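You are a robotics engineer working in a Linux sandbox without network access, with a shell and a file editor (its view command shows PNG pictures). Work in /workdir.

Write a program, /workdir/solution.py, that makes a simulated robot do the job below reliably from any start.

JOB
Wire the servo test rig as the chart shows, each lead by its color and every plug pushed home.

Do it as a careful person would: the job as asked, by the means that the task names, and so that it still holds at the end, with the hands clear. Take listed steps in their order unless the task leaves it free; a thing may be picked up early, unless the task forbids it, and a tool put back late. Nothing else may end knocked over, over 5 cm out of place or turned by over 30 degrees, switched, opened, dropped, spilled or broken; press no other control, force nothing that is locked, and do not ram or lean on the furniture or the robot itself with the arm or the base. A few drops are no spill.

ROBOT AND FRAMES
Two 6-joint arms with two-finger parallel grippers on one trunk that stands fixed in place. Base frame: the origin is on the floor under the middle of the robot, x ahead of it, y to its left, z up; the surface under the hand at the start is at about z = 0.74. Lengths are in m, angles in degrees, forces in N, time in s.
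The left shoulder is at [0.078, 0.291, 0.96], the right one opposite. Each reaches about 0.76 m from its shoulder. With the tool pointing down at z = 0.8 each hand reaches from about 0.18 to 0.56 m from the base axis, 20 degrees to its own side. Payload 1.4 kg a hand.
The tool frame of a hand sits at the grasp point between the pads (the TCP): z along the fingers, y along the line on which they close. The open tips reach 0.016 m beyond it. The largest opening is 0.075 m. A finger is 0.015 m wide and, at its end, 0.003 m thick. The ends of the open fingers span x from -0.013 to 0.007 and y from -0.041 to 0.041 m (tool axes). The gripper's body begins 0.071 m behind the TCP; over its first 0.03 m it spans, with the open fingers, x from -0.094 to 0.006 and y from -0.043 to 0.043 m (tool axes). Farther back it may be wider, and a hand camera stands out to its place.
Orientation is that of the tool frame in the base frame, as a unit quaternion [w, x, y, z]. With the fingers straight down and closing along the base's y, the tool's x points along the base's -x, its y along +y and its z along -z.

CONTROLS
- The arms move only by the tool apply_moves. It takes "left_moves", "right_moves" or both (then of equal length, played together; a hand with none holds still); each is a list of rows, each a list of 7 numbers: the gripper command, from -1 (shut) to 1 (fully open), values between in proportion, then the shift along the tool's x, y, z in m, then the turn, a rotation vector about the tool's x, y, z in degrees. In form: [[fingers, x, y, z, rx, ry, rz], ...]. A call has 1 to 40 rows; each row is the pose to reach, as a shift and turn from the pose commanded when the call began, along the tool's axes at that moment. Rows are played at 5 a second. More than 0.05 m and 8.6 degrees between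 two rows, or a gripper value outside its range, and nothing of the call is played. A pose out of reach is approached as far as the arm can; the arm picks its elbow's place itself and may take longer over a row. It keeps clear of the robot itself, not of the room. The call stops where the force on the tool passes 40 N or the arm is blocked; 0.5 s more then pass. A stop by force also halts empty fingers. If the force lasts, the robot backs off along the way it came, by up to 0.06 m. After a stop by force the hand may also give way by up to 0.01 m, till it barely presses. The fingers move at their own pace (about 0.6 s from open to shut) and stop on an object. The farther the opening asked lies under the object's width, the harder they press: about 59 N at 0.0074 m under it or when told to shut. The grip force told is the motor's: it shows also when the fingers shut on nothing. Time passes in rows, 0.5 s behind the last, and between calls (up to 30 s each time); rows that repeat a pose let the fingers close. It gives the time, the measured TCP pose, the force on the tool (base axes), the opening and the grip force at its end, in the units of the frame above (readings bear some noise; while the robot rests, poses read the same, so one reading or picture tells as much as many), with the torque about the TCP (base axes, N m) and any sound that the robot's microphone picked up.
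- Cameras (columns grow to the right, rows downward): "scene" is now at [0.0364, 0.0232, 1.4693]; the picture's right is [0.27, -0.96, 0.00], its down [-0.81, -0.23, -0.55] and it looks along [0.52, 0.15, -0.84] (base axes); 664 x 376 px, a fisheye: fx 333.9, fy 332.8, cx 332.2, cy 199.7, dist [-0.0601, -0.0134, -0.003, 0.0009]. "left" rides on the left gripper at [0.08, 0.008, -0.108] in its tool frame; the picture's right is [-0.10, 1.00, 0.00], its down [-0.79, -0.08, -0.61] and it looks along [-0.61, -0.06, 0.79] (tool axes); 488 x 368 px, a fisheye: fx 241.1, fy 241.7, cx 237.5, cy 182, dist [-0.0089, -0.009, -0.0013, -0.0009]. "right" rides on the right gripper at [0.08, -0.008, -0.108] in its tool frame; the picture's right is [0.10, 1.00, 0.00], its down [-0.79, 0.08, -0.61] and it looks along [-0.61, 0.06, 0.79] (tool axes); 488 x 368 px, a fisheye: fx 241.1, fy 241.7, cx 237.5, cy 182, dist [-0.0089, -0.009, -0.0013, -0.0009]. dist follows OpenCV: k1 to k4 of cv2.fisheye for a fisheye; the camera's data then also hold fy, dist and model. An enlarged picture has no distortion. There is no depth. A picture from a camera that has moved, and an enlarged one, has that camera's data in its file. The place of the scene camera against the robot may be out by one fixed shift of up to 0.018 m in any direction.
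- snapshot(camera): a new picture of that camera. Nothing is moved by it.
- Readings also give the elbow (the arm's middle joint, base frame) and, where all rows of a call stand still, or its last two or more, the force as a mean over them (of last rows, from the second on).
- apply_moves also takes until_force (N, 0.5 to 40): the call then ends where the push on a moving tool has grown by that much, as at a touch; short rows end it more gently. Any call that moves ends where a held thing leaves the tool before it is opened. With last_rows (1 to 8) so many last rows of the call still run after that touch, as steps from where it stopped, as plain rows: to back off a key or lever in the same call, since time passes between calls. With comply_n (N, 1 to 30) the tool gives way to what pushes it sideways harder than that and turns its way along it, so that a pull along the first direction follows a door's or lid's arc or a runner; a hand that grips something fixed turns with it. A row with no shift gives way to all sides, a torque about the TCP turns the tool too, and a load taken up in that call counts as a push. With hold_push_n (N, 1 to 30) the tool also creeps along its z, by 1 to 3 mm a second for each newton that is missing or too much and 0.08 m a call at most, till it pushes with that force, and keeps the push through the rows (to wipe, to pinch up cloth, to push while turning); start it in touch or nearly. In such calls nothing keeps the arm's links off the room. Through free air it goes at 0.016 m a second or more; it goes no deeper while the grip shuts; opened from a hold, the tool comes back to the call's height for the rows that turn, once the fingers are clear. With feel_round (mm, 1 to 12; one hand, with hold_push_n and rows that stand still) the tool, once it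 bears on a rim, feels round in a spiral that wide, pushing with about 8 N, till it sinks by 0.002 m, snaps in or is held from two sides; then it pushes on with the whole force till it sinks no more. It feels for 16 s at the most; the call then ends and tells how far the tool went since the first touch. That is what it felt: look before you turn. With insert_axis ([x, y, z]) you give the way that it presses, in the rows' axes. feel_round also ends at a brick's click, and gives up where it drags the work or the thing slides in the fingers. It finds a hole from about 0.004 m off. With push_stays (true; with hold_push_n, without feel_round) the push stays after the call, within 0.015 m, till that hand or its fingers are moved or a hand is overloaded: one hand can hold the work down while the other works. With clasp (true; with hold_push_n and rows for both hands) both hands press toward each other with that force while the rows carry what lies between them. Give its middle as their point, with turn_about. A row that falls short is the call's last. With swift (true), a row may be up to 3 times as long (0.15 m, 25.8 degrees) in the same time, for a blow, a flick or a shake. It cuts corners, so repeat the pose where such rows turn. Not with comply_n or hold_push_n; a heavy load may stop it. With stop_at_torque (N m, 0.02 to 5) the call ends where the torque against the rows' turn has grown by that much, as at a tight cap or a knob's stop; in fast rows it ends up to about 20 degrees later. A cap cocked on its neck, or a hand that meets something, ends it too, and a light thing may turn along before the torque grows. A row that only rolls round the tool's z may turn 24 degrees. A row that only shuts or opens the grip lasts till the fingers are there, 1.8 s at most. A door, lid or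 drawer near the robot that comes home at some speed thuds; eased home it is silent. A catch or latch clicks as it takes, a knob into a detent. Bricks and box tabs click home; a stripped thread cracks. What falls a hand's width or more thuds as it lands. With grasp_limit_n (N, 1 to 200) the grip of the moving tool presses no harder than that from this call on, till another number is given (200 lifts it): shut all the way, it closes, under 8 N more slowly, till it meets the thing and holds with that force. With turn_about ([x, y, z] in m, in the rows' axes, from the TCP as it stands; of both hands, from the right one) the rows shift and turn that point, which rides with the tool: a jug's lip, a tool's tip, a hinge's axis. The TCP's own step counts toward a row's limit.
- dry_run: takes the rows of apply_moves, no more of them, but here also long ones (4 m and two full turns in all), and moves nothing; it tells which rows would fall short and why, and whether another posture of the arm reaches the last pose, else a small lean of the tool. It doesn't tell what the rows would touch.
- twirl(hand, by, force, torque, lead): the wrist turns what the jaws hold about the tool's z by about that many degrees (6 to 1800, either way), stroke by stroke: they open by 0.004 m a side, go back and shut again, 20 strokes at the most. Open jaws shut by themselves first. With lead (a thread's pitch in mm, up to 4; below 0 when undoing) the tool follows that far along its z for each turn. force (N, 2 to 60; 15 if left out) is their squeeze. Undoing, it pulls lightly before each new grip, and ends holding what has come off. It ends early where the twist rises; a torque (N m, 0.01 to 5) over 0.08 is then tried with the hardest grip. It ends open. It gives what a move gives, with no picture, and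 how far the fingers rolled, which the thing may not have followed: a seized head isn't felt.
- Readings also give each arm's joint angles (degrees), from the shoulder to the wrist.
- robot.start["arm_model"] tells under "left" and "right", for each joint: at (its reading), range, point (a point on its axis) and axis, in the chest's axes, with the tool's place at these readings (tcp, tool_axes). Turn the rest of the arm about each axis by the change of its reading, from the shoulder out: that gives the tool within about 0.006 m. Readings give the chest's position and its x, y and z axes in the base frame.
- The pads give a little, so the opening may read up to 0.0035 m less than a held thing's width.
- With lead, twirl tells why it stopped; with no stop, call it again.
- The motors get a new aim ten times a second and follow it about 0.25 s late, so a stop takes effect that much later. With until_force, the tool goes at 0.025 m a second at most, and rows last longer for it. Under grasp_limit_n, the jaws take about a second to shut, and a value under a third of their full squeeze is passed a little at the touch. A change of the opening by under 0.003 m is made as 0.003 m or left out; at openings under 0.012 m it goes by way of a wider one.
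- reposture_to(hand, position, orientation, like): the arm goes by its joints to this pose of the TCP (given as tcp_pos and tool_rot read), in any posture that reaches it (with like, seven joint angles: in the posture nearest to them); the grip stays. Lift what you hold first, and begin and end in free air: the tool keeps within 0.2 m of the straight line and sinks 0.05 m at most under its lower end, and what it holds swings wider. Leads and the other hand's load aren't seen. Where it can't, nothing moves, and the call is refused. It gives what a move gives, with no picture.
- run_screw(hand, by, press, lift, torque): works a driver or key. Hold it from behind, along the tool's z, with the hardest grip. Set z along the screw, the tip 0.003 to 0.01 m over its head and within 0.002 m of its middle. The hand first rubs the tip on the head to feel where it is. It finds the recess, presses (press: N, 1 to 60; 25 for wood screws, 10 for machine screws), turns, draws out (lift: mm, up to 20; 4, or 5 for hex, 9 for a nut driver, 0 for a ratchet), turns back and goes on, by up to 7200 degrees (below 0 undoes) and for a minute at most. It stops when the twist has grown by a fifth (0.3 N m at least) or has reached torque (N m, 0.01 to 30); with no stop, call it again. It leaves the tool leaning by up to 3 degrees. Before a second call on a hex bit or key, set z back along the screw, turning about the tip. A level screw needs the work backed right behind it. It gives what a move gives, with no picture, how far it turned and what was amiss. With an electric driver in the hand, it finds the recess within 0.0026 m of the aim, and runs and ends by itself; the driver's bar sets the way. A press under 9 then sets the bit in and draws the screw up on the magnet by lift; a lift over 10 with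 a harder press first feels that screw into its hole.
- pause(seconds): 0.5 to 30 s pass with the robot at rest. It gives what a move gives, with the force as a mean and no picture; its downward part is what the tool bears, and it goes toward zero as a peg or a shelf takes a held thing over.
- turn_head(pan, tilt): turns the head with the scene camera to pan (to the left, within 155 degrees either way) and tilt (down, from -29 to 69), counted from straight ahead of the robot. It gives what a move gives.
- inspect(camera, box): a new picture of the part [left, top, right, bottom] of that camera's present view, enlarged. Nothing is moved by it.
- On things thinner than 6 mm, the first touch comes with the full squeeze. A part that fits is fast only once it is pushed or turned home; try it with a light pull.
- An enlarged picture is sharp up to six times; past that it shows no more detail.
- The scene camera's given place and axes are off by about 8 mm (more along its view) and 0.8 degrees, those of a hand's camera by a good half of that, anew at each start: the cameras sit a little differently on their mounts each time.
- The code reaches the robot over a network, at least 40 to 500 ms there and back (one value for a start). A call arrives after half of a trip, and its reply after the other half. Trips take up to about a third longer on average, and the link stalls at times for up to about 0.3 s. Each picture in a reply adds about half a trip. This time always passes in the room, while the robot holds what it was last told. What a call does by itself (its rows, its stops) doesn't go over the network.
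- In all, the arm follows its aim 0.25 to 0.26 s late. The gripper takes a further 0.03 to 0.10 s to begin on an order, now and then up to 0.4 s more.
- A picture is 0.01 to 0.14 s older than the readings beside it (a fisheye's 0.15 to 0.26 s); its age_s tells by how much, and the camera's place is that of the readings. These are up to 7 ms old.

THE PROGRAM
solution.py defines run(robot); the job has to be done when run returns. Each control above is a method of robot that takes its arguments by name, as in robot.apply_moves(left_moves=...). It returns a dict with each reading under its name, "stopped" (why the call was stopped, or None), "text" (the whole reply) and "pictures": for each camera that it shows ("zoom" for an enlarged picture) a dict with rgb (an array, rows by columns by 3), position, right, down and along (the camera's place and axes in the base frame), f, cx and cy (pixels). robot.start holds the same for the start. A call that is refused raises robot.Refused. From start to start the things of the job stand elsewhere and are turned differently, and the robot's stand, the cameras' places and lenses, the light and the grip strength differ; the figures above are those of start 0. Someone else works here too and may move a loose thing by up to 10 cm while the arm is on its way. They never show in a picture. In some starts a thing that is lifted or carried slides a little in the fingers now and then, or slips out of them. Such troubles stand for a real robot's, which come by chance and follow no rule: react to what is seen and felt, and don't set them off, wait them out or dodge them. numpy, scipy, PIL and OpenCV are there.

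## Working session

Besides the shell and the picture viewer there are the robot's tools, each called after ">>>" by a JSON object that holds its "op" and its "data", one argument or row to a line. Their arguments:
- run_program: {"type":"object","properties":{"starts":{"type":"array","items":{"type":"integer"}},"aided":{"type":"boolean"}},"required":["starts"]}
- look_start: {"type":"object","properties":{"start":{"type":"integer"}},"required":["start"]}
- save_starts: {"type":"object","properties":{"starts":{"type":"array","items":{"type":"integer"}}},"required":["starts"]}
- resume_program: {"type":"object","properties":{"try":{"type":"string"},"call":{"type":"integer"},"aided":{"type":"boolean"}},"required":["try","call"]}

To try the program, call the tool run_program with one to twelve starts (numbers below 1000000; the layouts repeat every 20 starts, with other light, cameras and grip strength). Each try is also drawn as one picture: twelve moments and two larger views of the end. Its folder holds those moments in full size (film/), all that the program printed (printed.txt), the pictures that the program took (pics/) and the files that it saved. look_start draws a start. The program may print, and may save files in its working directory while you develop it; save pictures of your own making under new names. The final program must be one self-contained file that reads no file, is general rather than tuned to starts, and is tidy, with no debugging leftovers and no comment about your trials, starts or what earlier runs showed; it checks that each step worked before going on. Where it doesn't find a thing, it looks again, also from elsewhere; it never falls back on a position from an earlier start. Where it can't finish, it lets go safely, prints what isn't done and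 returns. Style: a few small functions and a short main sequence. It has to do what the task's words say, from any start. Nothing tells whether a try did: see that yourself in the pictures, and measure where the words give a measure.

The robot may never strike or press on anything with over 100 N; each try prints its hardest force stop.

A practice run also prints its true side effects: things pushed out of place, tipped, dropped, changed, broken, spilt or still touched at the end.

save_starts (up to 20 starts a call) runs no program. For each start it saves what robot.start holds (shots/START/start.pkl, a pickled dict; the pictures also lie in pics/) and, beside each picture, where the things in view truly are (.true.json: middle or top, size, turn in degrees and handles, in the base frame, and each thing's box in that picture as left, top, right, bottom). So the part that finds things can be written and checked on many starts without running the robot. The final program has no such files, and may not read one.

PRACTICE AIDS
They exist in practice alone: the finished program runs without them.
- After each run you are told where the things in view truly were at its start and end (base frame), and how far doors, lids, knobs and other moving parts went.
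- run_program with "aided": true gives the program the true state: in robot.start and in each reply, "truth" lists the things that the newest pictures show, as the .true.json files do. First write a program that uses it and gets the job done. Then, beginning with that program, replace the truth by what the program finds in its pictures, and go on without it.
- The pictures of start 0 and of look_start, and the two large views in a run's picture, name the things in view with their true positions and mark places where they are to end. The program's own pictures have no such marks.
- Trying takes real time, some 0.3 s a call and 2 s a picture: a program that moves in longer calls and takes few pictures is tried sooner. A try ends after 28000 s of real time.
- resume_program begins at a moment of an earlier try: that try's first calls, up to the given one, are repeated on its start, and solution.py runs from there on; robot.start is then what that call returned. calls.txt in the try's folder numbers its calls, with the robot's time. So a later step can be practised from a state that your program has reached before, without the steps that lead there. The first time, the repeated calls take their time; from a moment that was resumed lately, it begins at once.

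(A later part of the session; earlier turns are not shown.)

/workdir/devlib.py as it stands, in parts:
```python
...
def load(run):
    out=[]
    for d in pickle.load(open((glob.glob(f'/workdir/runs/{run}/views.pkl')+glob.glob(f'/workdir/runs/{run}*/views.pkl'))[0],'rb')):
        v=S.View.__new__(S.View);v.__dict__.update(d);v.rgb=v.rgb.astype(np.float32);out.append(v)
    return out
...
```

```bash
cd /workdir && cat src/c_view.py src/d_cal.py src/e_plug.py src/z_dev.py
```

```text
# ---------------------------------------------------------------- pictures

def camera_pose(picture):
    axes = np.transpose([picture["right"], picture["down"], picture["along"]])
    return pose(Rotation.from_matrix(axes).as_matrix(), picture["position"])


class View:
    """An enlarged (undistorted) picture with its camera's pose."""

    def __init__(self, picture, camera):
        self.rgb = picture["rgb"].astype(np.float32)
        self.f, self.centre = picture["f"], np.array([picture["cx"], picture["cy"]])
        self.camera = camera

    def project(self, frame, points):
        p = transform(inv(self.camera) @ frame, points)
        return p[..., :2] / np.maximum(p[..., 2:], 1e-3) * self.f + self.centre

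    def sample(self, image, frame, points):
        """The image's values at these points; NaN outside of it."""
        uv = self.project(frame, points).reshape(len(points), -1, 2).astype(np.float32)
        values = cv2.remap(image, uv, None, cv2.INTER_LINEAR, borderValue=(np.nan,) * 4)
        return values.reshape(points.shape[:-1] + image.shape[2:])

    def outline(self, frame, solids):
        """How much of each pixel these convex solids cover."""
        mask = np.zeros(self.rgb.shape[:2], np.uint8)
        for corners in solids:
            hull = cv2.convexHull((self.project(frame, corners) * 16).clip(-1e6, 1e6).astype(np.int32))
            cv2.fillConvexPoly(mask, hull, 1, cv2.LINE_8, 4)
        return mask


def finger_solids(width):
    """Both fingers as convex pieces in the tool's frame."""
    sections = [(0.016, -0.004, 0.003), (-0.008, -0.023, 0.008), (-0.07, -0.07, 0.036)]
    rings = [[(x, y, z) for x in (front, 0.008) for y in (width / 2, width / 2 + thick)]
             for z, front, thick in sections]
    return [np.array(rings[k] + rings[k + 1]) * (1, side, 1) for k in (0, 1) for side in (1, -1)]


def grid(a, b):
    return np.meshgrid(a, b, indexing="ij")


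# ---------------------------------------------------------------- finding the rig

def rig_edges():
    """Short pieces of the plates' and holes' outlines: middle, way from light to dark, half length, socket."""
    pieces = []
    for socket, (y, hole) in enumerate(zip(SOCKET_Y, HOLES)):
        for axis in (0, 1):
            along, half = np.eye(3)[2 - axis], PLATE[1 - axis] / 2 - 0.001
            for out in (np.eye(3)[1 + axis], -np.eye(3)[1 + axis]):
                pieces += [((0, y, 0) + out * PLATE[axis] + along * s, out, half, socket) for s in (-half, half)]
                pieces.append(((0, y, 0) + out * hole[axis], -out,
                               0.0007 if hole == BARREL else hole[1 - axis] - 0.001, socket))
    return [np.array(column) for column in zip(*pieces)]


EDGES = rig_edges()


def match_plates(view, rig, guesses, reach, hidden=None):
    """Slide the pattern of plates over the picture; gives the best of the guesses, shifted to fit."""
    n = int(reach * 1000)
    z, y = grid(np.arange(-14 - n, 15 + n) / 1000, np.arange(-360 - n, 361 + n) / 1000)
    pattern = np.zeros(y.shape, np.float32)
    for middle, hole in zip(SOCKET_Y, HOLES):
        for (w, h), value in ((np.add(PLATE, 0.003), -1), (PLATE, 1), (hole, -1)):
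            pattern[(abs(y - middle) < w) & (abs(z) < h)] = value
    pattern[pattern > 0] = (pattern < 0).sum() / (pattern > 0).sum()
    light = np.log(view.rgb.min(2) + 12)
    if hidden is not None:
        light[hidden > 0] = np.nan
    best = (-np.inf, rig)
    for guess in guesses:
        front = view.sample(light, rig @ guess, np.dstack([0 * y, y, z]))
        known = np.isfinite(front).astype(np.float32)
        front = np.nan_to_num(front)
        front = np.clip(front - cv2.blur(front, (15, 15)) / (cv2.blur(known, (15, 15)) + 1e-3), -0.25, 0.25)
        score = cv2.matchTemplate(front * known, pattern[n:-n, n:-n], cv2.TM_CCORR)
        _, top, _, (col, row) = cv2.minMaxLoc(score)
        if top > best[0]:
            best = (top, rig @ guess @ step(0, (col - n) / 1000, (row - n) / 1000))
    return best[1]


def find_edges(view, rig, reach, hidden):
    """For each piece of outline: whether it shows, and how far off it lies."""
    middle, out, half, socket = EDGES
    across = np.arange(-reach - 0.0006, reach + 0.00061, 0.0001)
    along = np.cross(out, (1, 0, 0))[:, None] * half[:, None, None] * np.linspace(-1, 1, 9)[:, None]
    points = (middle[:, None] + out[:, None] * across[:, None])[:, :, None] + along[:, None]
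    rgb = view.sample(view.rgb, rig, points)
    light = np.where(np.isin(socket, (STOP_IN, STOP_OUT))[:, None, None], rgb[..., 2], rgb[..., 0])
    seen = np.isfinite(light).all((1, 2))
    if hidden is not None:
        seen &= view.sample(hidden.astype(np.float32), rig, points[:, len(across) // 2]).sum(1) == 0
    light = np.nan_to_num(light)
    fall = -7.5 * gaussian_filter1d(light, 3, axis=1, order=1) / (light.max((1, 2), keepdims=True) + 12)
    fall = np.sort(fall, axis=2)[:, :, :7].mean(2)
    peak = fall[:, 6:-6].argmax(1) + 6
    before, top, after = (fall[np.arange(len(fall)), peak + k] for k in (-1, 0, 1))
    offset = across[peak] + 0.00005 * (before - after) / np.minimum(before - 2 * top + after, -1e-9)
    return seen & (top > 0.03) & (top >= before) & (top >= after), offset


def fit_rig(view, rig, doubt, reaches, hidden=None):
    """The rig's pose that fits the plates' edges, and the number of edges that agree with it.
    doubt: how far off the given pose may be, in metres and radians."""
    middle, out = EDGES[:2]
    pivot = step(y=np.clip((inv(rig) @ view.camera)[1, 3], -0.34, 0.34))
    spread = np.r_[np.repeat(doubt, 3), 0.0002]

    def moved(x):
        return rig @ pivot @ step(*x[:6]) @ inv(pivot)

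    def misses(x):
        back = inv(moved(x))
        eye = transform(back, view.camera[:3, 3])
        rays = transform(back, found) - eye
        return ((eye - rays * eye[0] / rays[:, :1] - middle[seen]) * out[seen]).sum(1) - x[6]

    x = np.zeros(7)
    for reach in reaches:
        seen, offset = find_edges(view, moved(x), reach, hidden)
        found = transform(moved(x), (middle + out * offset[:, None])[seen])
        x = least_squares(lambda v: np.r_[misses(v) * 5 / reach, v / spread], x, loss="cauchy",
                          x_scale=spread, max_nfev=25).x
    dev_print('   rig fit', (abs(misses(x)) < reach / 3).sum(), seen.sum(), 'med %.3f bias %.2f' % (np.median(abs(misses(x))) * 1000, x[6] * 1000))  # DEV
    return moved(x), int((abs(misses(x)) < reach / 3).sum())


# ---------------------------------------------------------------- calibration

def find_fingertips(arm, views):
    """Correct the camera's place on the hand by where the two fingertips show."""
    view = views[0]
    light = cv2.GaussianBlur(np.max([v.rgb for v in views], axis=(0, 3)), (0, 0), 0.8)
    eye, rays = arm.mount[:3, 3], []
    for side in (1, -1):
        middle = side * (view.width / 2 + FINGERTIP[1])
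        z, y = grid(np.arange(-0.008, 0.036, 0.0002), middle + np.arange(-0.016, 0.016, 0.0002))
        patch = view.sample(light, view.tool, np.dstack([FINGERTIP[0] + 0 * y, y, z]))
        dark, bright = np.percentile(patch[:30], 10), np.median(patch[-60:])
        count, labels, stats, _ = cv2.connectedComponentsWithStats((patch < (dark + bright) / 2).astype(np.uint8))
        finger = labels == 1 + stats[1:, cv2.CC_STAT_AREA].argmax()
        end = z[finger.sum(1) > 6].max()
        tip = finger & (z > end - 0.002)
        ray = np.array([FINGERTIP[0], y[tip].mean(), end]) - eye
        rays.append(ray / ray[0])
        dev_print('   tip', dark, bright, tip.sum(), y[tip].mean(), end)  # DEV
    between = (rays[0] + rays[1]) / 2 * (view.width + 2 * FINGERTIP[1]) / (rays[0][1] - rays[1][1])
    shift = FINGERTIP * (1, 0, 1) - between - eye
    dev_print('   mount shift', shift * 1000)  # DEV
    if norm(shift) < 0.015:
        arm.mount = step(*shift) @ arm.mount


def learn_errors(arms, sightings, rig):
    """The joints' zero errors and the rig's pose that explain all sightings of the rig."""
    def unpack(x):
        return step(x[0], x[1], SOCKET_Z, rz=x[2]), dict(zip(arms, x[3:].reshape(-1, 6)))

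    def misses(x):
        place, zero = unpack(x)
        out = [x[3:] / np.tile(np.radians([0.7, 0.7, 0.7, 2.5, 2.5, 2.5]), len(arms))]
        for arm, q, seen in sightings:
            pivot = step(y=inv(seen)[1, 3])
            camera = arm.forward(q + zero[arm])[0] @ arm.mount
            out.append(as_step(inv(place @ pivot) @ camera @ seen @ pivot) / np.repeat([0.001, 0.01], 3))
        return np.concatenate(out)

    first = np.r_[rig[:2, 3], heading(rig), np.concatenate([arm.zero_error for arm in arms])]
    result = least_squares(misses, first, loss="soft_l1", max_nfev=20)
    rig, zero = unpack(result.x)
    for arm in arms:
        arm.zero_error = zero[arm]
    dev_print('   learnt', rig[:3, 3], np.degrees(heading(rig)), np.degrees(result.x[3:]).round(1), '\n', result.fun[6 * len(arms):].reshape(-1, 6).round(1))  # DEV
    return rig


# ---------------------------------------------------------------- finding plugs

HUES = {name: np.array(hue) / norm(hue) for name, hue in dict(
    red=(0.84, 0.36, 0.41), orange=(0.81, 0.54, 0.25), white=(0.46, 0.55, 0.70), blue=(0.19, 0.40, 0.89),
    green=(0.30, 0.79, 0.53), yellow=(0.64, 0.67, 0.34), table=(1, 1, 1)).items()}


def likeness(rgb, table, colour):
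    """From 0 to 1, how much each pixel has a lead's colour; colours are taken against the table's."""
    relative = (rgb + 1) / table
    level = norm(relative, axis=-1)
    off = {name: norm(relative / level[..., None] - hue, axis=-1) for name, hue in HUES.items()}
    margin = np.min([off[name] for name in off if name != colour], axis=0) - off[colour]
    dimmest = 1.1 if colour == "white" else 0.2
    return np.float32(np.clip(0.5 + margin / 0.12, 0, 1) * np.clip(2 * level / dimmest - 1.5, 0, 1))


def plug_lines(colour):
    """A plug as rounded lines: the body's edges, then the sleeve. Gives points, directions, radii."""
    half = np.array([BODY_LENGTH, BODY_WIDTH[colour], BODY_HEIGHT]) / 2 - ROUNDING
    lines = []
    for axis in range(3):
        count = 6 if axis == 0 else 4
        for signs in ((1, 1), (1, -1), (-1, 1), (-1, -1)):
            for share in np.linspace(-1, 1, 2 * count + 1)[1::2]:
                lines.append((np.insert(np.float64(signs), axis, share) * half, np.eye(3)[axis], ROUNDING))
    for share in (0.3, 0.55, 0.8):
        point = np.array([-BODY_LENGTH / 2 - share * SLEEVE_LENGTH, 0, 0])
        radius = np.interp(share, (0, 1), SLEEVE_RADII)
        lines += [(point, np.eye(3)[0] * way, radius) for way in (1, -1)]
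    return [np.array(column) for column in zip(*lines)]


def plug_outline(view, plug, colour):
    """The lines that bound the plug in this view, with their outward normals, in the plug's frame."""
    point, along, radius = plug_lines(colour)
    eye = transform(inv(plug), view.camera[:3, 3])
    out = np.cross(along, point - eye)
    out /= norm(out, axis=1, keepdims=True)
    body = radius == ROUNDING
    out[body & ((out * point).sum(1) < 0)] *= -1
    bounds = (out @ point[body].T).max(1) < (out * point).sum(1) + 1e-6
    uv = view.project(plug, point + out * (radius[:, None] + 0.0005))
    cable = view.project(plug, [(-BODY_LENGTH / 2 - s, 0, 0) for s in np.linspace(0, 0.025, 11)])
    sleeve = norm(uv[:, None] - cable, axis=2).min(1) < 0.005 * view.f / norm(eye)
    hull = cv2.convexHull(view.project(plug, point[body]).astype(np.float32))
    apart = np.array([-cv2.pointPolygonTest(hull, tuple(p), True) for p in uv]) > 0.003 * view.f / norm(eye)
    keep = np.where(body, bounds & ~sleeve, apart)
    return point[keep], along[keep], radius[keep], out[keep]


def match_plug(view, like, colour, guesses, shifts):
    """The best of these poses, each under all shifts, and how well its outline parts plug from ground."""
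    best = (guesses[0], -1)
    for guess in guesses:
        point, _, radius, out = plug_outline(view, guess, colour)
        rim, probe = point + out * radius[:, None], 0.002 * out
        pairs = transform(guess, np.r_[rim - probe, rim + probe]) + shifts[:, None]
        inside, outside = np.split(np.nan_to_num(view.sample(like, np.eye(4), pairs)), 2, axis=1)
        score = np.average(inside - outside, axis=1, weights=np.where(radius == ROUNDING, 1, 2))
        if score.max() > best[1]:
            best = (step(*shifts[score.argmax()]) @ guess, score.max())
    return best


def fit_plug(view, like, colour, plug, prior, doubt, reaches=(0.002, 0.001, 0.0007)):
    """The plug's pose that fits the edges round this one, and the share of its outline that shows.
    doubt: how far it may lie from the prior pose, along and about the prior's axes."""
    spread, root = np.r_[doubt, 0.0001], np.sqrt(view.rgb + 4)
    eye = view.camera[:3, 3]

    def misses(x):
        back = inv(prior @ step(*x[:6]))
        normal = np.cross(along, transform(back, found) - transform(back, eye))
        normal *= np.sign((normal * out).sum(1, keepdims=True)) / norm(normal, axis=1, keepdims=True)
        return ((transform(back, eye) - point) * normal).sum(1) - radius - x[6]

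    x = np.r_[as_step(inv(prior) @ plug), 0]
    for reach in reaches:
        point, along, radius, out = plug_outline(view, plug, colour)
        across = np.arange(-reach - 0.001, reach + 0.00101, 0.0001)
        points = point[:, None] + out[:, None] * (radius[:, None] + across)[..., None]
        strip = points[:, :, None] + along[:, None, None] * np.linspace(-0.001, 0.001, 5)[:, None]
        shade, own = (np.nan_to_num(view.sample(image, plug, strip)).mean(2) for image in (root, like))
        edge = norm(gaussian_filter1d(shade, 2.5, axis=1, order=1), axis=2)[:, 10:-10]
        edge *= np.maximum(own[:, 3:-17] - own[:, 17:-3] + 0.2, 0)
        peak = edge.argmax(1)
        seen = (edge.max(1) > 0.05) & (peak > 0) & (peak < edge.shape[1] - 1)
        found = transform(plug, points[np.arange(len(peak)), peak + 10][seen])
        point, along, radius, out = point[seen], along[seen], radius[seen], out[seen]
        x = least_squares(lambda v: np.r_[softened(misses(v) * 4 / reach), v / spread], x,
                          x_scale=spread, max_nfev=20).x
        plug = prior @ step(*x[:6])
    view.dev = dict(found=found, miss=misses(x), x=x, radius=radius, point=point, out=out)  # DEV
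    return plug, (abs(misses(x)) < reach / 2).sum() / len(seen)


def softened(misses):
    """Large misses count little."""
    return np.sign(misses) * np.sqrt(np.log1p(misses ** 2))


# DEV helpers
import pickle
np.set_printoptions(precision=2, suppress=True, linewidth=200)
DEV = dict(views=[], tag='')
LOG = []
def dev_print(*a):
    if not LOG: LOG.append(open('log.txt', 'w'))
    print(*a, file=LOG[0], flush=True)
def dev_move(arm):
    r = arm.reply
    extra = [l for l in r['text'].split('\n') if not l.startswith(('left_', 'right_', 'chest', 'head', 'time_s', 'left joints', 'right joints', 'stops so'))]
    if extra: dev_print('   !!', arm.side, r['time_s'], extra)
def dev_view(arm, view):
    d = dict(view.__dict__); d['rgb'] = view.rgb.astype(np.uint8)
    if arm is not None: d.update(side=arm.side, mount=arm.mount, zero=arm.zero_error, truth=arm.reply.get('truth'), time=arm.reply['time_s'])
    d['tag'] = DEV['tag']; d['rig'] = DEV.get('rig')
    DEV['views'].append(d); view.n = len(DEV['views']) - 1
def dev_dump(): pickle.dump(DEV['views'], open('views.pkl', 'wb'))
```

```bash
cd /workdir && cat src/x_setup.py src/x_data.py src/x_push.py src/x_scan.py src/x_res.py; cat devlib.py; cat tmp/t3.py
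```

```text
def parked(arm):
    return step(0.2, arm.sign * 0.56, 0.99, rz=arm.sign * 0.7) @ leaning(0)


def scene_view(robot, box):
    picture = robot.inspect(camera="scene", box=box)["pictures"]["zoom"]
    view = View(picture, camera_pose(picture))
    dev_view(None, view)
    return view


def locate_rig(robot):
    robot.turn_head(pan=8, tilt=58)
    view = scene_view(robot, [140, 60, 520, 330])
    x, y = grid(np.arange(0.4, 0.75, 0.002), np.arange(-0.35, 0.55, 0.002))
    top = np.nan_to_num(view.sample(view.rgb, np.eye(4), np.dstack([x, y, 0 * x + 0.8])))
    blue = ((top[..., 2] > 1.5 * top[..., 0] + 5) & (top[..., 2] > 1.15 * top[..., 1])).astype(np.float32)
    _, _, _, (col, row) = cv2.minMaxLoc(cv2.GaussianBlur(cv2.blur(blue, (80, 35)), (0, 0), 3))
    rig = step(x[row, col] - 0.025, y[row, col] - SOCKET_Y[MOTOR_SENSOR], SOCKET_Z)
    dev_print('blue guess', rig[:3, 3] * 1000)
    ray = rig[:3, 3] - view.camera[:3, 3]
    guesses = [step(*ray * s, rz=a) for s in np.arange(-0.04, 0.041, 0.008) for a in np.radians(np.arange(-10, 10.1, 0.5))]
    rig = match_plates(view, rig, guesses, 0.035)
    rig, count = fit_rig(view, rig, (0.02, 0.015), (0.005, 0.004, 0.003, 0.002))
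    dev_print('scene rig', as_step(rig) * [1000, 1000, 1000, 57.3, 57.3, 57.3], count)
    return rig


def sight_rig(arm, rig, first):
    view = arm.look((0, 0, 0), 33)
    hidden = cv2.dilate(view.outline(view.tool, finger_solids(view.width)), np.ones((5, 5)))
    pivot = step(y=(inv(rig) @ view.camera)[1, 3])
    if first:
        guesses = [pivot @ step(x=x, rx=a) @ inv(pivot) for x in np.arange(-0.03, 0.031, 0.0075) for a in np.radians([-6, -3, 0, 3, 6])]
    else:
        guesses = [pivot @ step(x=x, rx=a) @ inv(pivot) for x in np.arange(-0.01, 0.011, 0.005) for a in np.radians([-2, 0, 2])]
    seen = match_plates(view, rig, guesses, 0.04 if first else 0.015, hidden)
    seen, count = fit_rig(view, seen, (0.02, 0.1), (0.004, 0.003, 0.002, 0.001, 0.001), hidden)
    return view, inv(view.camera) @ seen, count


def setup(robot):
    arms = [Arm(robot, s) for s in ("left", "right")]
    for arm in arms:
        arm.move(parked(arm))
    rig = locate_rig(robot)
    rig = step(*rig[:2, 3], SOCKET_Z, rz=heading(rig))
    sightings = []
    for arm in arms:
        views = []
        for k, (x, y, z, yaw, lean) in enumerate([(-0.10, 0.03, 0.06, 0, 25), (-0.2, 0.1, 0.08, 0, 18), (-0.10, 0.17, 0.04, -30, 15), (-0.10, 0.17, 0.04, 30, 15)]):
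            goal = rig @ step(x, arm.sign * y, z, rz=np.radians(yaw)) @ leaning(lean)
            arm.move(*([step(z=0.08) @ goal] if k == 0 else []), goal)
            view, seen, count = sight_rig(arm, rig, k == 0)
            views.append(view)
            sightings.append((arm, view.q, seen))
            if k == 3:
                find_fingertips(arm, views)
            rig = learn_errors(arms, sightings, rig)
        arm.move(step(z=0.08) @ goal, parked(arm))
    DEV['rig'] = rig
    return arms, rig



def run(robot):
    try:
        DEV['tag'] = 'setup'
        arms, rig = setup(robot)
        DEV['tag'] = 'scene'
        robot.turn_head(pan=float(np.degrees(np.arctan2(rig[1, 3], 0.4))) * 0.5, tilt=62)
        for box in ([110, 50, 554, 350], [110, 90, 330, 310], [222, 90, 442, 310], [334, 90, 554, 310]):
            scene_view(robot, box)
        L, R = arms
        hold = step(-0.009, 0, 0.014) @ leaning(30)
        rng = np.random.default_rng(int(abs(rig[1, 3]) * 1e6))
        ts = [t for t in robot.start['truth'] if t['name'].endswith('plug')]
        whites = [t for t in ts if t['name'] == 'white plug']
        for t in [whites[0]] + [ts[i] for i in rng.choice(len(ts), 2, replace=False)]:
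            colour = t['name'].split()[0]
            plug = step(*t['centre'], rz=np.radians(t['yaw'] + 90)) @ step(x=(SLEEVE_LENGTH - PIN_LENGTH[colour]) / 2)
            arm = L if plug[1, 3] > 0 else R
            arm.opening = 0.04
            try:
                DEV['tag'] = 'over ' + colour
                arm.move(step(z=0.15) @ plug @ hold, step(z=0.05) @ plug @ hold @ step(ry=np.radians(20)))
                arm.look(transform(inv(arm.tool), plug[:3, 3]), 20)
                arm.move(step(z=0.02) @ plug @ hold, stride=0.01)
                DEV['tag'] = 'near ' + colour
                arm.look(transform(inv(arm.tool), plug[:3, 3]), 15)
                arm.move(step(z=0.15) @ plug @ hold, parked(arm))
            except Setback as e:
                print(e)
    finally:
        dev_dump()

def nearest(arm, name):
    p = arm.tool[:3, 3]
    return min([t for t in arm.reply['truth'] if t['name'] == name], key=lambda t: norm(p - t['centre']))


def show(arm, name, home, hold, note=''):
    t = nearest(arm, name)
    dev_print(note, 't', arm.reply['time_s'], 'plug', as_step(inv(home) @ arm.tool @ inv(hold)) * [1000, 1000, 1000, 57.3, 57.3, 57.3], 'lead', np.degrees(arm.q_aim - arm.q).round(1), 'F', arm.force.round(1), 'w', arm.width, t['centre'], t['yaw'], t['tilt'])


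def pressing(arm, goal, point, force):
    q = arm.joints_for(goal)
    t, jac = arm.forward(q + arm.zero_error)
    return q + jac.T @ np.r_[force, np.cross(point - t[:3, 3], force)] / arm.STIFFNESS


def run(robot):
    try:
        arms, rig = setup(robot)
        L, R = arms
        for arm, colour, pick, socket in ((R, 'green', 1, 9), (L, 'orange', 0, 2)):
            name = colour + ' plug'
            ts = sorted([t for t in robot.start['truth'] if t['name'] == name], key=lambda t: -t['centre'][1])
            t = ts[pick]
            plug = step(*t['centre'], rz=np.radians(t['yaw'] + 90)) @ step(x=(SLEEVE_LENGTH - PIN_LENGTH[colour]) / 2)
            hold = step(-0.007, 0, 0.012) @ leaning(LEAN)
            arm.opening = 0.036
            DEV['tag'] = 'over ' + colour
            arm.move(step(z=0.1) @ plug @ hold, step(z=0.03) @ plug @ hold)
            arm.look((0, 0, 0.03), 22)
            arm.move(step(z=0.004) @ plug @ hold, stride=0.01)
            arm.settle(plug @ hold, 0.001); show(arm, name, plug, hold)
            arm.look((0, 0, 0.008), 15)
            arm.grip(0); show(arm, name, plug, hold)
            hold = step(y=-(inv(plug) @ arm.tool)[1, 3]) @ inv(plug) @ arm.tool
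            DEV['tag'] = 'held ' + colour
            arm.look((0, 0, 0.008), 15)
            home = rig @ step(-BODY_LENGTH / 2, SOCKET_Y[socket])
            pin = PIN_LENGTH[colour]
            pre = home @ step(x=-pin - 0.012) @ hold
            arm.move(step(z=0.05) @ plug @ hold); arm.look((0, 0, 0.008), 15)
            arm.move(step(z=0.03) @ pre, pre)
            DEV['tag'] = 'pre ' + colour
            view, seen, count = sight_rig(arm, rig, False)
            now = view.camera @ seen
            dev_print('rig now', as_step(inv(rig @ step(y=SOCKET_Y[socket])) @ now @ step(y=SOCKET_Y[socket])) * [1000, 1000, 1000, 57.3, 57.3, 57.3])
            home = now @ step(-BODY_LENGTH / 2, SOCKET_Y[socket])
            dev_print('home', home[:3, 3] * 1000)
            pre = home @ step(x=-pin - 0.003) @ hold
            arm.settle(pre, 0.001); show(arm, name, home, hold, 'pre')
            arm.look((0, 0, 0.008), 15)
            DEV['tag'] = 'push ' + colour
            way = np.sign(arm.joints_for(home @ hold) - arm.joints_for(pre)) * arm.FRICTION * 0.7
            for f in [0, 0, 1, 2, 3, 4, 5, 6, 8, 10, 12, 14, 16, 18, 20, 22, 24]:
                depth = (inv(home) @ arm.tool @ inv(hold))[0, 3]
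                at = home @ step(x=depth + 0.002)
                q = pressing(arm, at @ hold, transform(at, (0.015 + pin, 0, 0)), f * home[:3, 0]) + way
                arm.play([(q + arm.q_aim) / 2, q, q]); show(arm, name, home, hold, 'push %d' % f)
                if f in (4, 12, 24): arm.look((0, 0, 0.008), 15)
            arm.play(list(np.linspace(arm.q_aim, arm.q, 8))); show(arm, name, home, hold, 'relax')
            arm.look((0, 0, 0.008), 15)
            arm.grip(0.027); show(arm, name, home, hold, 'open')
            arm.move(step(x=-0.01, z=0.04) @ arm.tool)
            arm.look((0, 0, 0.03), 20); show(arm, name, home, hold, 'away')
            arm.move(step(x=-0.03, z=0.08) @ arm.tool, parked(arm))
    finally:
        dev_dump()

def nearest(arm, name):
    p = arm.tool[:3, 3]
    return min([t for t in arm.reply['truth'] if t['name'] == name], key=lambda t: norm(p - t['centre']))


def show(arm, name, home, hold, note=''):
    t = nearest(arm, name)
    dev_print(note, 't', arm.reply['time_s'], 'plug', as_step(inv(home) @ arm.tool @ inv(hold)) * [1000, 1000, 1000, 57.3, 57.3, 57.3], 'lead', np.degrees(arm.q_aim - arm.q).round(1), 'F', arm.force.round(1), 'w', arm.width, t['centre'], t['yaw'], t['tilt'])


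def pressing(arm, goal, point, force):
    q = arm.joints_for(goal)
    t, jac = arm.forward(q + arm.zero_error)
    return q + jac.T @ np.r_[force, np.cross(point - t[:3, 3], force)] / arm.STIFFNESS


def run(robot):
    try:
        arms, rig = setup(robot)
        L, R = arms
        for arm, colour, pick, socket in ((R, 'green', 1, 9),):
            name = colour + ' plug'
            ts = sorted([t for t in robot.start['truth'] if t['name'] == name], key=lambda t: -t['centre'][1])
            t = ts[pick]
            plug = step(*t['centre'], rz=np.radians(t['yaw'] + 90)) @ step(x=(SLEEVE_LENGTH - PIN_LENGTH[colour]) / 2)
            hold = step(-0.007, 0, 0.012) @ leaning(LEAN)
            arm.opening = 0.036
            DEV['tag'] = 'over ' + colour
            arm.move(step(z=0.1) @ plug @ hold, step(z=0.03) @ plug @ hold)
            arm.look((0, 0, 0.03), 22)
            arm.move(step(z=0.004) @ plug @ hold, stride=0.01)
            arm.settle(plug @ hold, 0.001); show(arm, name, plug, hold)
            arm.look((0, 0, 0.008), 15)
            arm.grip(0); show(arm, name, plug, hold)
            hold = step(y=-(inv(plug) @ arm.tool)[1, 3]) @ inv(plug) @ arm.tool
            DEV['tag'] = 'held ' + colour
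            arm.look((0, 0, 0.008), 15)
            home = rig @ step(-BODY_LENGTH / 2, SOCKET_Y[socket])
            pin = PIN_LENGTH[colour]
            pre = home @ step(x=-pin - 0.012) @ hold
            arm.move(step(z=0.05) @ plug @ hold); arm.look((0, 0, 0.008), 15)
            arm.move(step(z=0.03) @ pre, pre)
            DEV['tag'] = 'pre ' + colour
            view, seen, count = sight_rig(arm, rig, False)
            now = view.camera @ seen
            dev_print('rig now', as_step(inv(rig @ step(y=SOCKET_Y[socket])) @ now @ step(y=SOCKET_Y[socket])) * [1000, 1000, 1000, 57.3, 57.3, 57.3])
            home = now @ step(-BODY_LENGTH / 2, SOCKET_Y[socket])
            dev_print('home', home[:3, 3] * 1000)
            t = nearest(arm, name)
            believed = arm.tool @ inv(hold) @ step(x=-(SLEEVE_LENGTH - pin) / 2)
            offset = believed[:3, 3] - t['centre']
            dev_print('offset', offset * 1000)
            if colour == 'green':
                home = step(*np.array([0.493 + 0.012, -0.175, 0.7765]) + offset - home[:3, 3]) @ home
            DEV['tag'] = 'scan ' + colour
            trials = [(0, z) for z in (-4, -3, -2, -1, 0, 1, 2, 3, 4)] + [(y, 0) for y in (-3, -2, -1, 1, 2, 3)] + [(0, 0)]
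            learnt = None
            for dy, dz in trials:
                mouth = home @ step(-pin, dy / 1000, dz / 1000)
                want = arm.joints_for(mouth @ hold)
                back = arm.joints_for(mouth @ step(x=-0.025) @ hold) - want
                way = -np.sign(back)
                back = -way * np.maximum(abs(back), np.radians(1.0))
                short = np.radians([0, 0, 0, 1.5, 0, 0])
                if learnt is None: learnt = way * arm.FRICTION * 0.7
                for k in range(6):
                    start, end = want + short + back - learnt, want + short + learnt
                    arm.play([(arm.q_aim + start) / 2, start, start] + list(np.linspace(start, end, 6)[1:]))
                    error = want + short - arm.q
                    tip = as_step(inv(mouth) @ arm.tool @ inv(hold) @ step(x=0.015 + pin))[:3] - (0.015 + pin, 0, 0)
                    arc = (inv(mouth)[:3, :3] @ arm.forward(arm.q + arm.zero_error)[1][:3, 3])
                    hit = tip - arc * tip[0] / arc[0]
                    dev_print('  ilc', np.degrees(error), 'tip', tip * 1000, 'hit', hit[1:] * 1000)
                    learnt = learnt + 0.8 * error
                    if norm(hit[1:]) < 0.0004: break
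                show(arm, name, home, hold, 'pre %d %d' % (dy, dz))
                base = arm.q.copy()
                for f in (0.5, 2, 4):
                    q = arm.q.copy(); q[3] = min(q[3], want[3])
                    tt, jac = arm.forward(q + arm.zero_error)
                    q = q + jac[:3].T @ (f * home[:3, 0]) / arm.STIFFNESS - np.radians([0, 0, 0, 0.7, 0, 0])
                    arm.play(list(np.linspace(arm.q_aim, q, 4)[1:])); show(arm, name, home, hold, '     f %.1f' % f)
                arm.look((0, 0, 0.008), 15)
                if (dy, dz) != trials[-1] or len(trials) == 0 or (dy, dz, 0) == (0, 0, 0) and DEV.setdefault('first', 0) == 0:
                    if (dy, dz) == (0, 0): DEV['first'] = 1
                    q = base + np.radians([0, 0, 0, 2.5, 0, 0])
                    arm.play(list(np.linspace(arm.q_aim, q, 4)[1:])); show(arm, name, home, hold, '     back')
            DEV['tag'] = 'push ' + colour
            for f in [5, 6, 8, 10, 12, 14, 16, 16]:
                now = as_step(inv(home) @ arm.tool @ inv(hold))
                at = home @ step(now[0] + 0.001, now[1], now[2])
                q = pressing(arm, at @ hold, transform(at, (0.015 + pin, 0, 0)), f * home[:3, 0])
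                arm.play([(q + arm.q_aim) / 2, q, q]); show(arm, name, home, hold, 'push %d' % f)
                if f in (8, 16): arm.look((0, 0, 0.008), 15)
            arm.play(list(np.linspace(arm.q_aim, arm.q, 8))); show(arm, name, home, hold, 'relax')
            arm.look((0, 0, 0.008), 15)
            arm.grip(0.027); show(arm, name, home, hold, 'open')
            arm.move(step(x=-0.01, z=0.04) @ arm.tool)
            arm.look((0, 0, 0.03), 20); show(arm, name, home, hold, 'away')
            arm.move(step(x=-0.03, z=0.08) @ arm.tool, parked(arm))
    finally:
        dev_dump()

def resumed(robot, k):
    now = robot.start
    robot.start = pickle.load(open('/workdir/shots/%d/start.pkl' % k, 'rb'))
    arms = [Arm(robot, s) for s in ('left', 'right')]
    for a in arms:
        a.read(now); a.aim, a.q_aim = a.forward(a.q)[0], a.q
    return arms


def st(arm, note):
    p = arm.tool[:3, 3]
    t = min([t for t in arm.reply.get('truth', []) if 'plug' in t['name']] or [dict(centre=[0,0,0], tilt=0)], key=lambda t: norm(p - t['centre']))
    print(note, 't', arm.reply['time_s'], 'tool', p * 1000, 'lag', np.degrees(arm.q_aim - arm.q).round(1), 'F', arm.force.round(1), t['centre'], t['tilt'], arm.reply['stopped'], [l for l in arm.reply['text'].split('\n') if 'sound' in l or 'click' in l or 'heard' in l])


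def run(robot):
    L, arm = resumed(robot, 0)
    arm.opening = 0
    print(robot.inspect(camera='right', box=[175, 120, 300, 245])['text']); st(arm, 'start')
    q0 = arm.q.copy()
    t, jac = arm.forward(q0)
    per_n = jac.T @ np.r_[1, 0, 0, np.cross((0.03, 0, -0.012), (1, 0, 0))] / arm.STIFFNESS
    for name, fs in (('ramp14', [5, 10, 14]), ('ramp17', [5, 10, 14, 17]), ('ramp20', [5, 10, 15, 20]), ('ramp25', [5, 10, 15, 20, 25]), ('slow25', list(range(2, 26))), ('hold14', [5, 10, 14] + [14] * 12), ('hold10', [5, 10] + [10] * 12)):
        try:
            arm.play([q0 + per_n * f for f in fs])
        except Setback: pass
        st(arm, name)
        arm.play([q0] * 2); st(arm, '  relax')
        arm.look((0, 0, 0.008), 15)
    arm.grip(0.027); st(arm, 'open')
    arm.move(step(x=-0.01, z=0.03) @ arm.tool); arm.look((0, 0, 0.03), 15); st(arm, 'up')
    arm.move(step(x=0.02, z=0.03) @ arm.tool @ step(ry=0.5)); arm.look((0, 0, 0.06), 15); st(arm, 'up')
import pickle,sys,cv2,numpy as np,glob
sys.path.insert(0,'/workdir')
import solution as S
from solution import *
np.set_printoptions(precision=2,suppress=True,linewidth=200)
def load(run):
    out=[]
    for d in pickle.load(open((glob.glob(f'/workdir/runs/{run}/views.pkl')+glob.glob(f'/workdir/runs/{run}*/views.pkl'))[0],'rb')):
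        v=S.View.__new__(S.View);v.__dict__.update(d);v.rgb=v.rgb.astype(np.float32);out.append(v)
    return out
class Fake:
    def __init__(s,k): s.start=pickle.load(open(f'/workdir/shots/{k}/start.pkl','rb'))
def save(ims,cols,name='a'):
    h=max(i.shape[0] for i in ims);w=max(i.shape[1] for i in ims)
    W=np.zeros((h*((len(ims)+cols-1)//cols),w*cols,3),np.uint8)
    for k,i in enumerate(ims):
        i=np.nan_to_num(i).clip(0,255).astype(np.uint8)
        if i.ndim==2:i=np.dstack([i]*3)
        W[k//cols*h:k//cols*h+i.shape[0],k%cols*w:k%cols*w+i.shape[1]]=i
    cv2.imwrite(f'/workdir/tmp/{name}.png',W[...,::-1])
S.dev_print=lambda *a:None
def overlay(v,plug,colour,size=300,half=None):
    im=np.ascontiguousarray((255*(v.rgb/255)**0.7).astype(np.uint8))
    c=v.project(plug,[(-0.004,0,0)])[0]; h=half or 0.032*v.f/norm(plug[:3,3]-v.camera[:3,3])
    s=size/(2*h); M=np.array([[s,0,size/2-s*c[0]],[0,s,size/2-s*c[1]]])
    im=cv2.warpAffine(im,M,(size,size))
    p,a,r,o=plug_outline(v,plug,colour)
    for uv in v.project(plug,p+o*r[:,None]): cv2.circle(im,tuple(int(t) for t in (M@[*uv,1])*16),20,(255,0,255),-1,cv2.LINE_AA,4)
    if hasattr(v,'dev') and len(v.dev['found']):
        for uv in v.project(np.eye(4),v.dev['found']): cv2.circle(im,tuple(int(t) for t in (M@[*uv,1])*16),12,(0,255,255),-1,cv2.LINE_AA,4)
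    return im[::-1,::-1] if hasattr(v,'side') else im
def table_colour(V,side):
    v=[v for v in V if getattr(v,'side',None)==side][0]
    return np.median(v.rgb[:150].reshape(-1,3),axis=0)
def truth_plug(v,colour):
    ts=[t for t in v.truth if t['name']==colour+' plug']
    t=min(ts,key=lambda t:norm(v.tool[:2,3]-t['centre'][:2]))
    return step(*t['centre'],rz=np.radians(t['yaw']+90))@step(x=(SLEEVE_LENGTH-PIN_LENGTH[colour])/2)
def shifts2(r,s):
    x,y=grid(np.arange(-r,r+1e-9,s),np.arange(-r,r+1e-9,s)); return np.c_[x.ravel(),y.ravel(),0*x.ravel()]
import sys,time; sys.path.insert(0,'/workdir')
from devlib import *
ims=[]
for k in (1,2,6,10):
    V=load('013_start%d'%k)
    for v in V:
        if v.tag.startswith(('over',)):
            c=v.tag.split()[1]; T=truth_plug(v,c); tab=table_colour(V,v.side)
            t0=time.time()
            like=likeness(cv2.GaussianBlur(v.rgb,(0,0),1),tab,c)
            p,sc=match_plug(v,cv2.GaussianBlur(like,(0,0),3),c,[T@step(rz=a) for a in np.radians(np.arange(-20,21,5))],shifts2(0.03,0.001))
            p2,sh=fit_plug(v,like,c,p,p,(0.005,0.005,0.005,0.03,0.03,0.1))
            d=v.dev; body=d['radius']==ROUNDING
            print(k,c,tab,'%.2f %.2f'%(sc,sh),as_step(inv(T)@p2)*[1000,1000,1000,57.3,57.3,57.3],'bias %.2f'%(d['x'][6]*1000),'rms %.2f sleeve'%(d['miss'][body].std()*1000),d['miss'][~body]*1000,'%.1fs'%(time.time()-t0))
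            ims.append(overlay(v,p2,c))
save(ims,6)
```

```bash
cd /workdir; cat src/x_carry.py; cat mont.py; ls runs/013_start1 runs/013_start1/film | head -40; python -c "
import pickle
s=pickle.load(open('shots/0/start.pkl','rb'))
print(s['arm_model']['right'])
print(s['text'][:3000])
"
```

```text
def plugs(robot, colour):
    tr = robot.inspect(camera='scene', box=[140, 60, 520, 330])['truth']
    ts = sorted([t for t in tr if t['name'] == colour + ' plug'], key=lambda t: -t['centre'][1])
    print(colour, [(t['centre'], t['yaw'] + 90, t['tilt']) for t in ts])
    return [step(*t['centre'], rz=np.radians(t['yaw'] + 90)) for t in ts]


def run(robot):
    try:
        arms, rig = setup(robot)
        L, R = arms
        hold = step(-0.009, 0, 0.012) @ leaning(30)
        def pick(arm, plug):
            arm.opening = 0.036
            arm.move(step(z=0.1) @ plug @ hold, step(z=0.03) @ plug @ hold)
            arm.look((0, 0, 0.03), 22)
            arm.move(step(z=0.004) @ plug @ hold, stride=0.01)
            arm.settle(plug @ hold, 0.001)
            arm.grip(0); arm.look((0, 0, 0.008), 15)
        def put(arm, plug):
            arm.move(step(z=0.02) @ plug @ hold, step(z=0.002) @ plug @ hold, stride=0.02)
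            arm.grip(0.03)
            arm.move(step(z=0.1) @ plug @ hold, parked(arm))
        P = lambda x, y, z, yaw=0, pitch=0: step(x, y, z, rz=np.radians(yaw)) @ step(ry=-np.radians(pitch))
        p = plugs(robot, 'white')[0]
        pick(R, p)
        R.move(P(0.38, -0.24, 0.9, 0, 15) @ hold); plugs(robot, 'white')
        R.move(P(0.36, -0.25, 1.0, 0, 30) @ hold); plugs(robot, 'white')
        R.move(P(0.36, -0.25, 1.12, 0, 35) @ hold); plugs(robot, 'white'); R.look((0.1, 0, 0.03), 35)
        R.move(P(0.32, -0.1, 1.12, 80, 35) @ hold, stride=0.02); plugs(robot, 'white'); R.look((0.1, 0, 0.03), 35)
        R.move(P(0.32, 0.0, 1.0, 80, 20) @ hold, stride=0.02); plugs(robot, 'white')
        R.move(P(0.32, 0.1, 0.85, 60, 0) @ hold, stride=0.02); plugs(robot, 'white')
        put(R, P(0.35, 0.12, 0.747, 0)); plugs(robot, 'white')
        p = plugs(robot, 'blue')[0]
        pick(L, p)
        L.move(P(0.35, 0.3, 0.97, -20, 15) @ hold); plugs(robot, 'blue')
        L.move(P(0.35, 0.15, 1.0, -60, 20) @ hold); plugs(robot, 'blue')
        L.move(P(0.35, 0.0, 1.0, -60, 20) @ hold); plugs(robot, 'blue')
        L.move(P(0.40, -0.1, 0.85, -30, 0) @ hold); plugs(robot, 'blue')
        put(L, P(0.42, -0.1, 0.747, 0)); plugs(robot, 'blue')
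        p = plugs(robot, 'green')[1]
        pick(R, p)
        R.move(P(0.40, -0.2, 0.8, 0) @ hold, P(0.42, -0.3, 0.8, 0) @ hold); plugs(robot, 'green')
        R.move(P(0.42, -0.4, 0.8, 0) @ hold); plugs(robot, 'green')
        put(R, P(0.42, -0.45, 0.747, 0)); plugs(robot, 'green')
    finally:
        dev_dump()
import sys
from PIL import Image, ImageDraw
def mont(files,out,cols=2,scale=1.0,rot=False):
    ims=[Image.open(f).convert('RGB') for f in files]
    if rot: ims=[i.rotate(180) for i in ims]
    ims=[i.resize((int(i.width*scale),int(i.height*scale)),Image.LANCZOS) for i in ims]
    w=max(i.width for i in ims);h=max(i.height for i in ims)
    W=Image.new('RGB',(w*cols,h*((len(ims)+cols-1)//cols)))
    for k,i in enumerate(ims):
        ImageDraw.Draw(i).text((3,3),files[k].split('/')[-1],fill=(0,255,255))
        W.paste(i,((k%cols)*w,(k//cols)*h))
    W.save(out)
if __name__=='__main__':
    mont(sys.argv[5:],sys.argv[1],int(sys.argv[2]),float(sys.argv[3]),int(sys.argv[4]))
runs/013_start1:
calls.txt
film
film.png
log.txt
pics
printed.txt
solution.py
views.pkl

runs/013_start1/film:
00_0s.png
01_8s.png
02_27s.png
03_43s.png
04_48s.png
05_55s.png
06_65s.png
07_71s.png
08_78s.png
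09_90s.png
10_96s.png
11_96s.png
{'at': [31.08, 15.77, 0.0, 82.88, 81.18, 89.2, 30.41], 'range': [[-148.0, 173.0], [-88.0, 118.0], [0.0, 0.0], [2.0, 175.0], [-88.0, 88.0], [2.0, 178.0], [-118.0, 118.0]], 'point': [[0.06, -0.3, -0.0409], [0.0771, -0.2897, 0.0], [0.0771, -0.2897, 0.0], [0.1386, -0.2526, 0.2541], [0.3537, -0.1229, 0.2765], [0.3878, -0.1024, 0.2026], [0.3538, -0.1223, 0.1672]], 'axis': [[0.0, 0.0, 1.0], [-0.5163, 0.8564, 0.0], [0.0, 0.0, 0.0], [-0.5163, 0.8564, 0.0], [-0.5163, 0.8564, 0.0], [-0.8564, -0.5163, -0.0028], [-0.0048, 0.0134, -0.9999]], 'slides': [False, False, False, False, False, False, False], 'tcp': [0.3091, -0.1211, 0.0364], 'tool_axes': [[-0.9999, -0.0118, 0.0047], [-0.0117, 0.9998, 0.0135], [-0.0048, 0.0134, -0.9999]]}
time_s: 0.0
left_tcp_pos: [0.2923, 0.158, 0.9958]
left_tool_rot: [-0.002, 0.007, 1.0, -0.006]
left_force: [-0.1, 1.1, -0.3]
left_ft_torque: [-0.02, 0.01, 0.0]
left_grip_width: 0.0749
left_gripper_force: 0.0
left_joint angles: [26.9, 8.4, 0.0, 92.0, 79.4, 89.3, 26.1]
left_elbow: [0.1123, 0.2728, 1.221]
right_tcp_pos: [0.3093, -0.121, 0.9964]
right_tool_rot: [-0.003, -0.006, 1.0, 0.007]
right_force: [0.1, 0.1, 0.0]
right_ft_torque: [-0.01, -0.01, 0.01]
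right_grip_width: 0.0749
right_gripper_force: 0.2
right_joint angles: [31.1, 15.8, 0.0, 82.9, 81.2, 89.2, 30.4]
right_elbow: [0.1389, -0.253, 1.2141]
chest position: [-0.0001, 0.0, 0.96]
chest axes: [[1.0, 0.0, 0.0], [0.0, 1.0, 0.0], [0.0, 0.0, 1.0]]
head pan, tilt: [15.7, 57.0]
```

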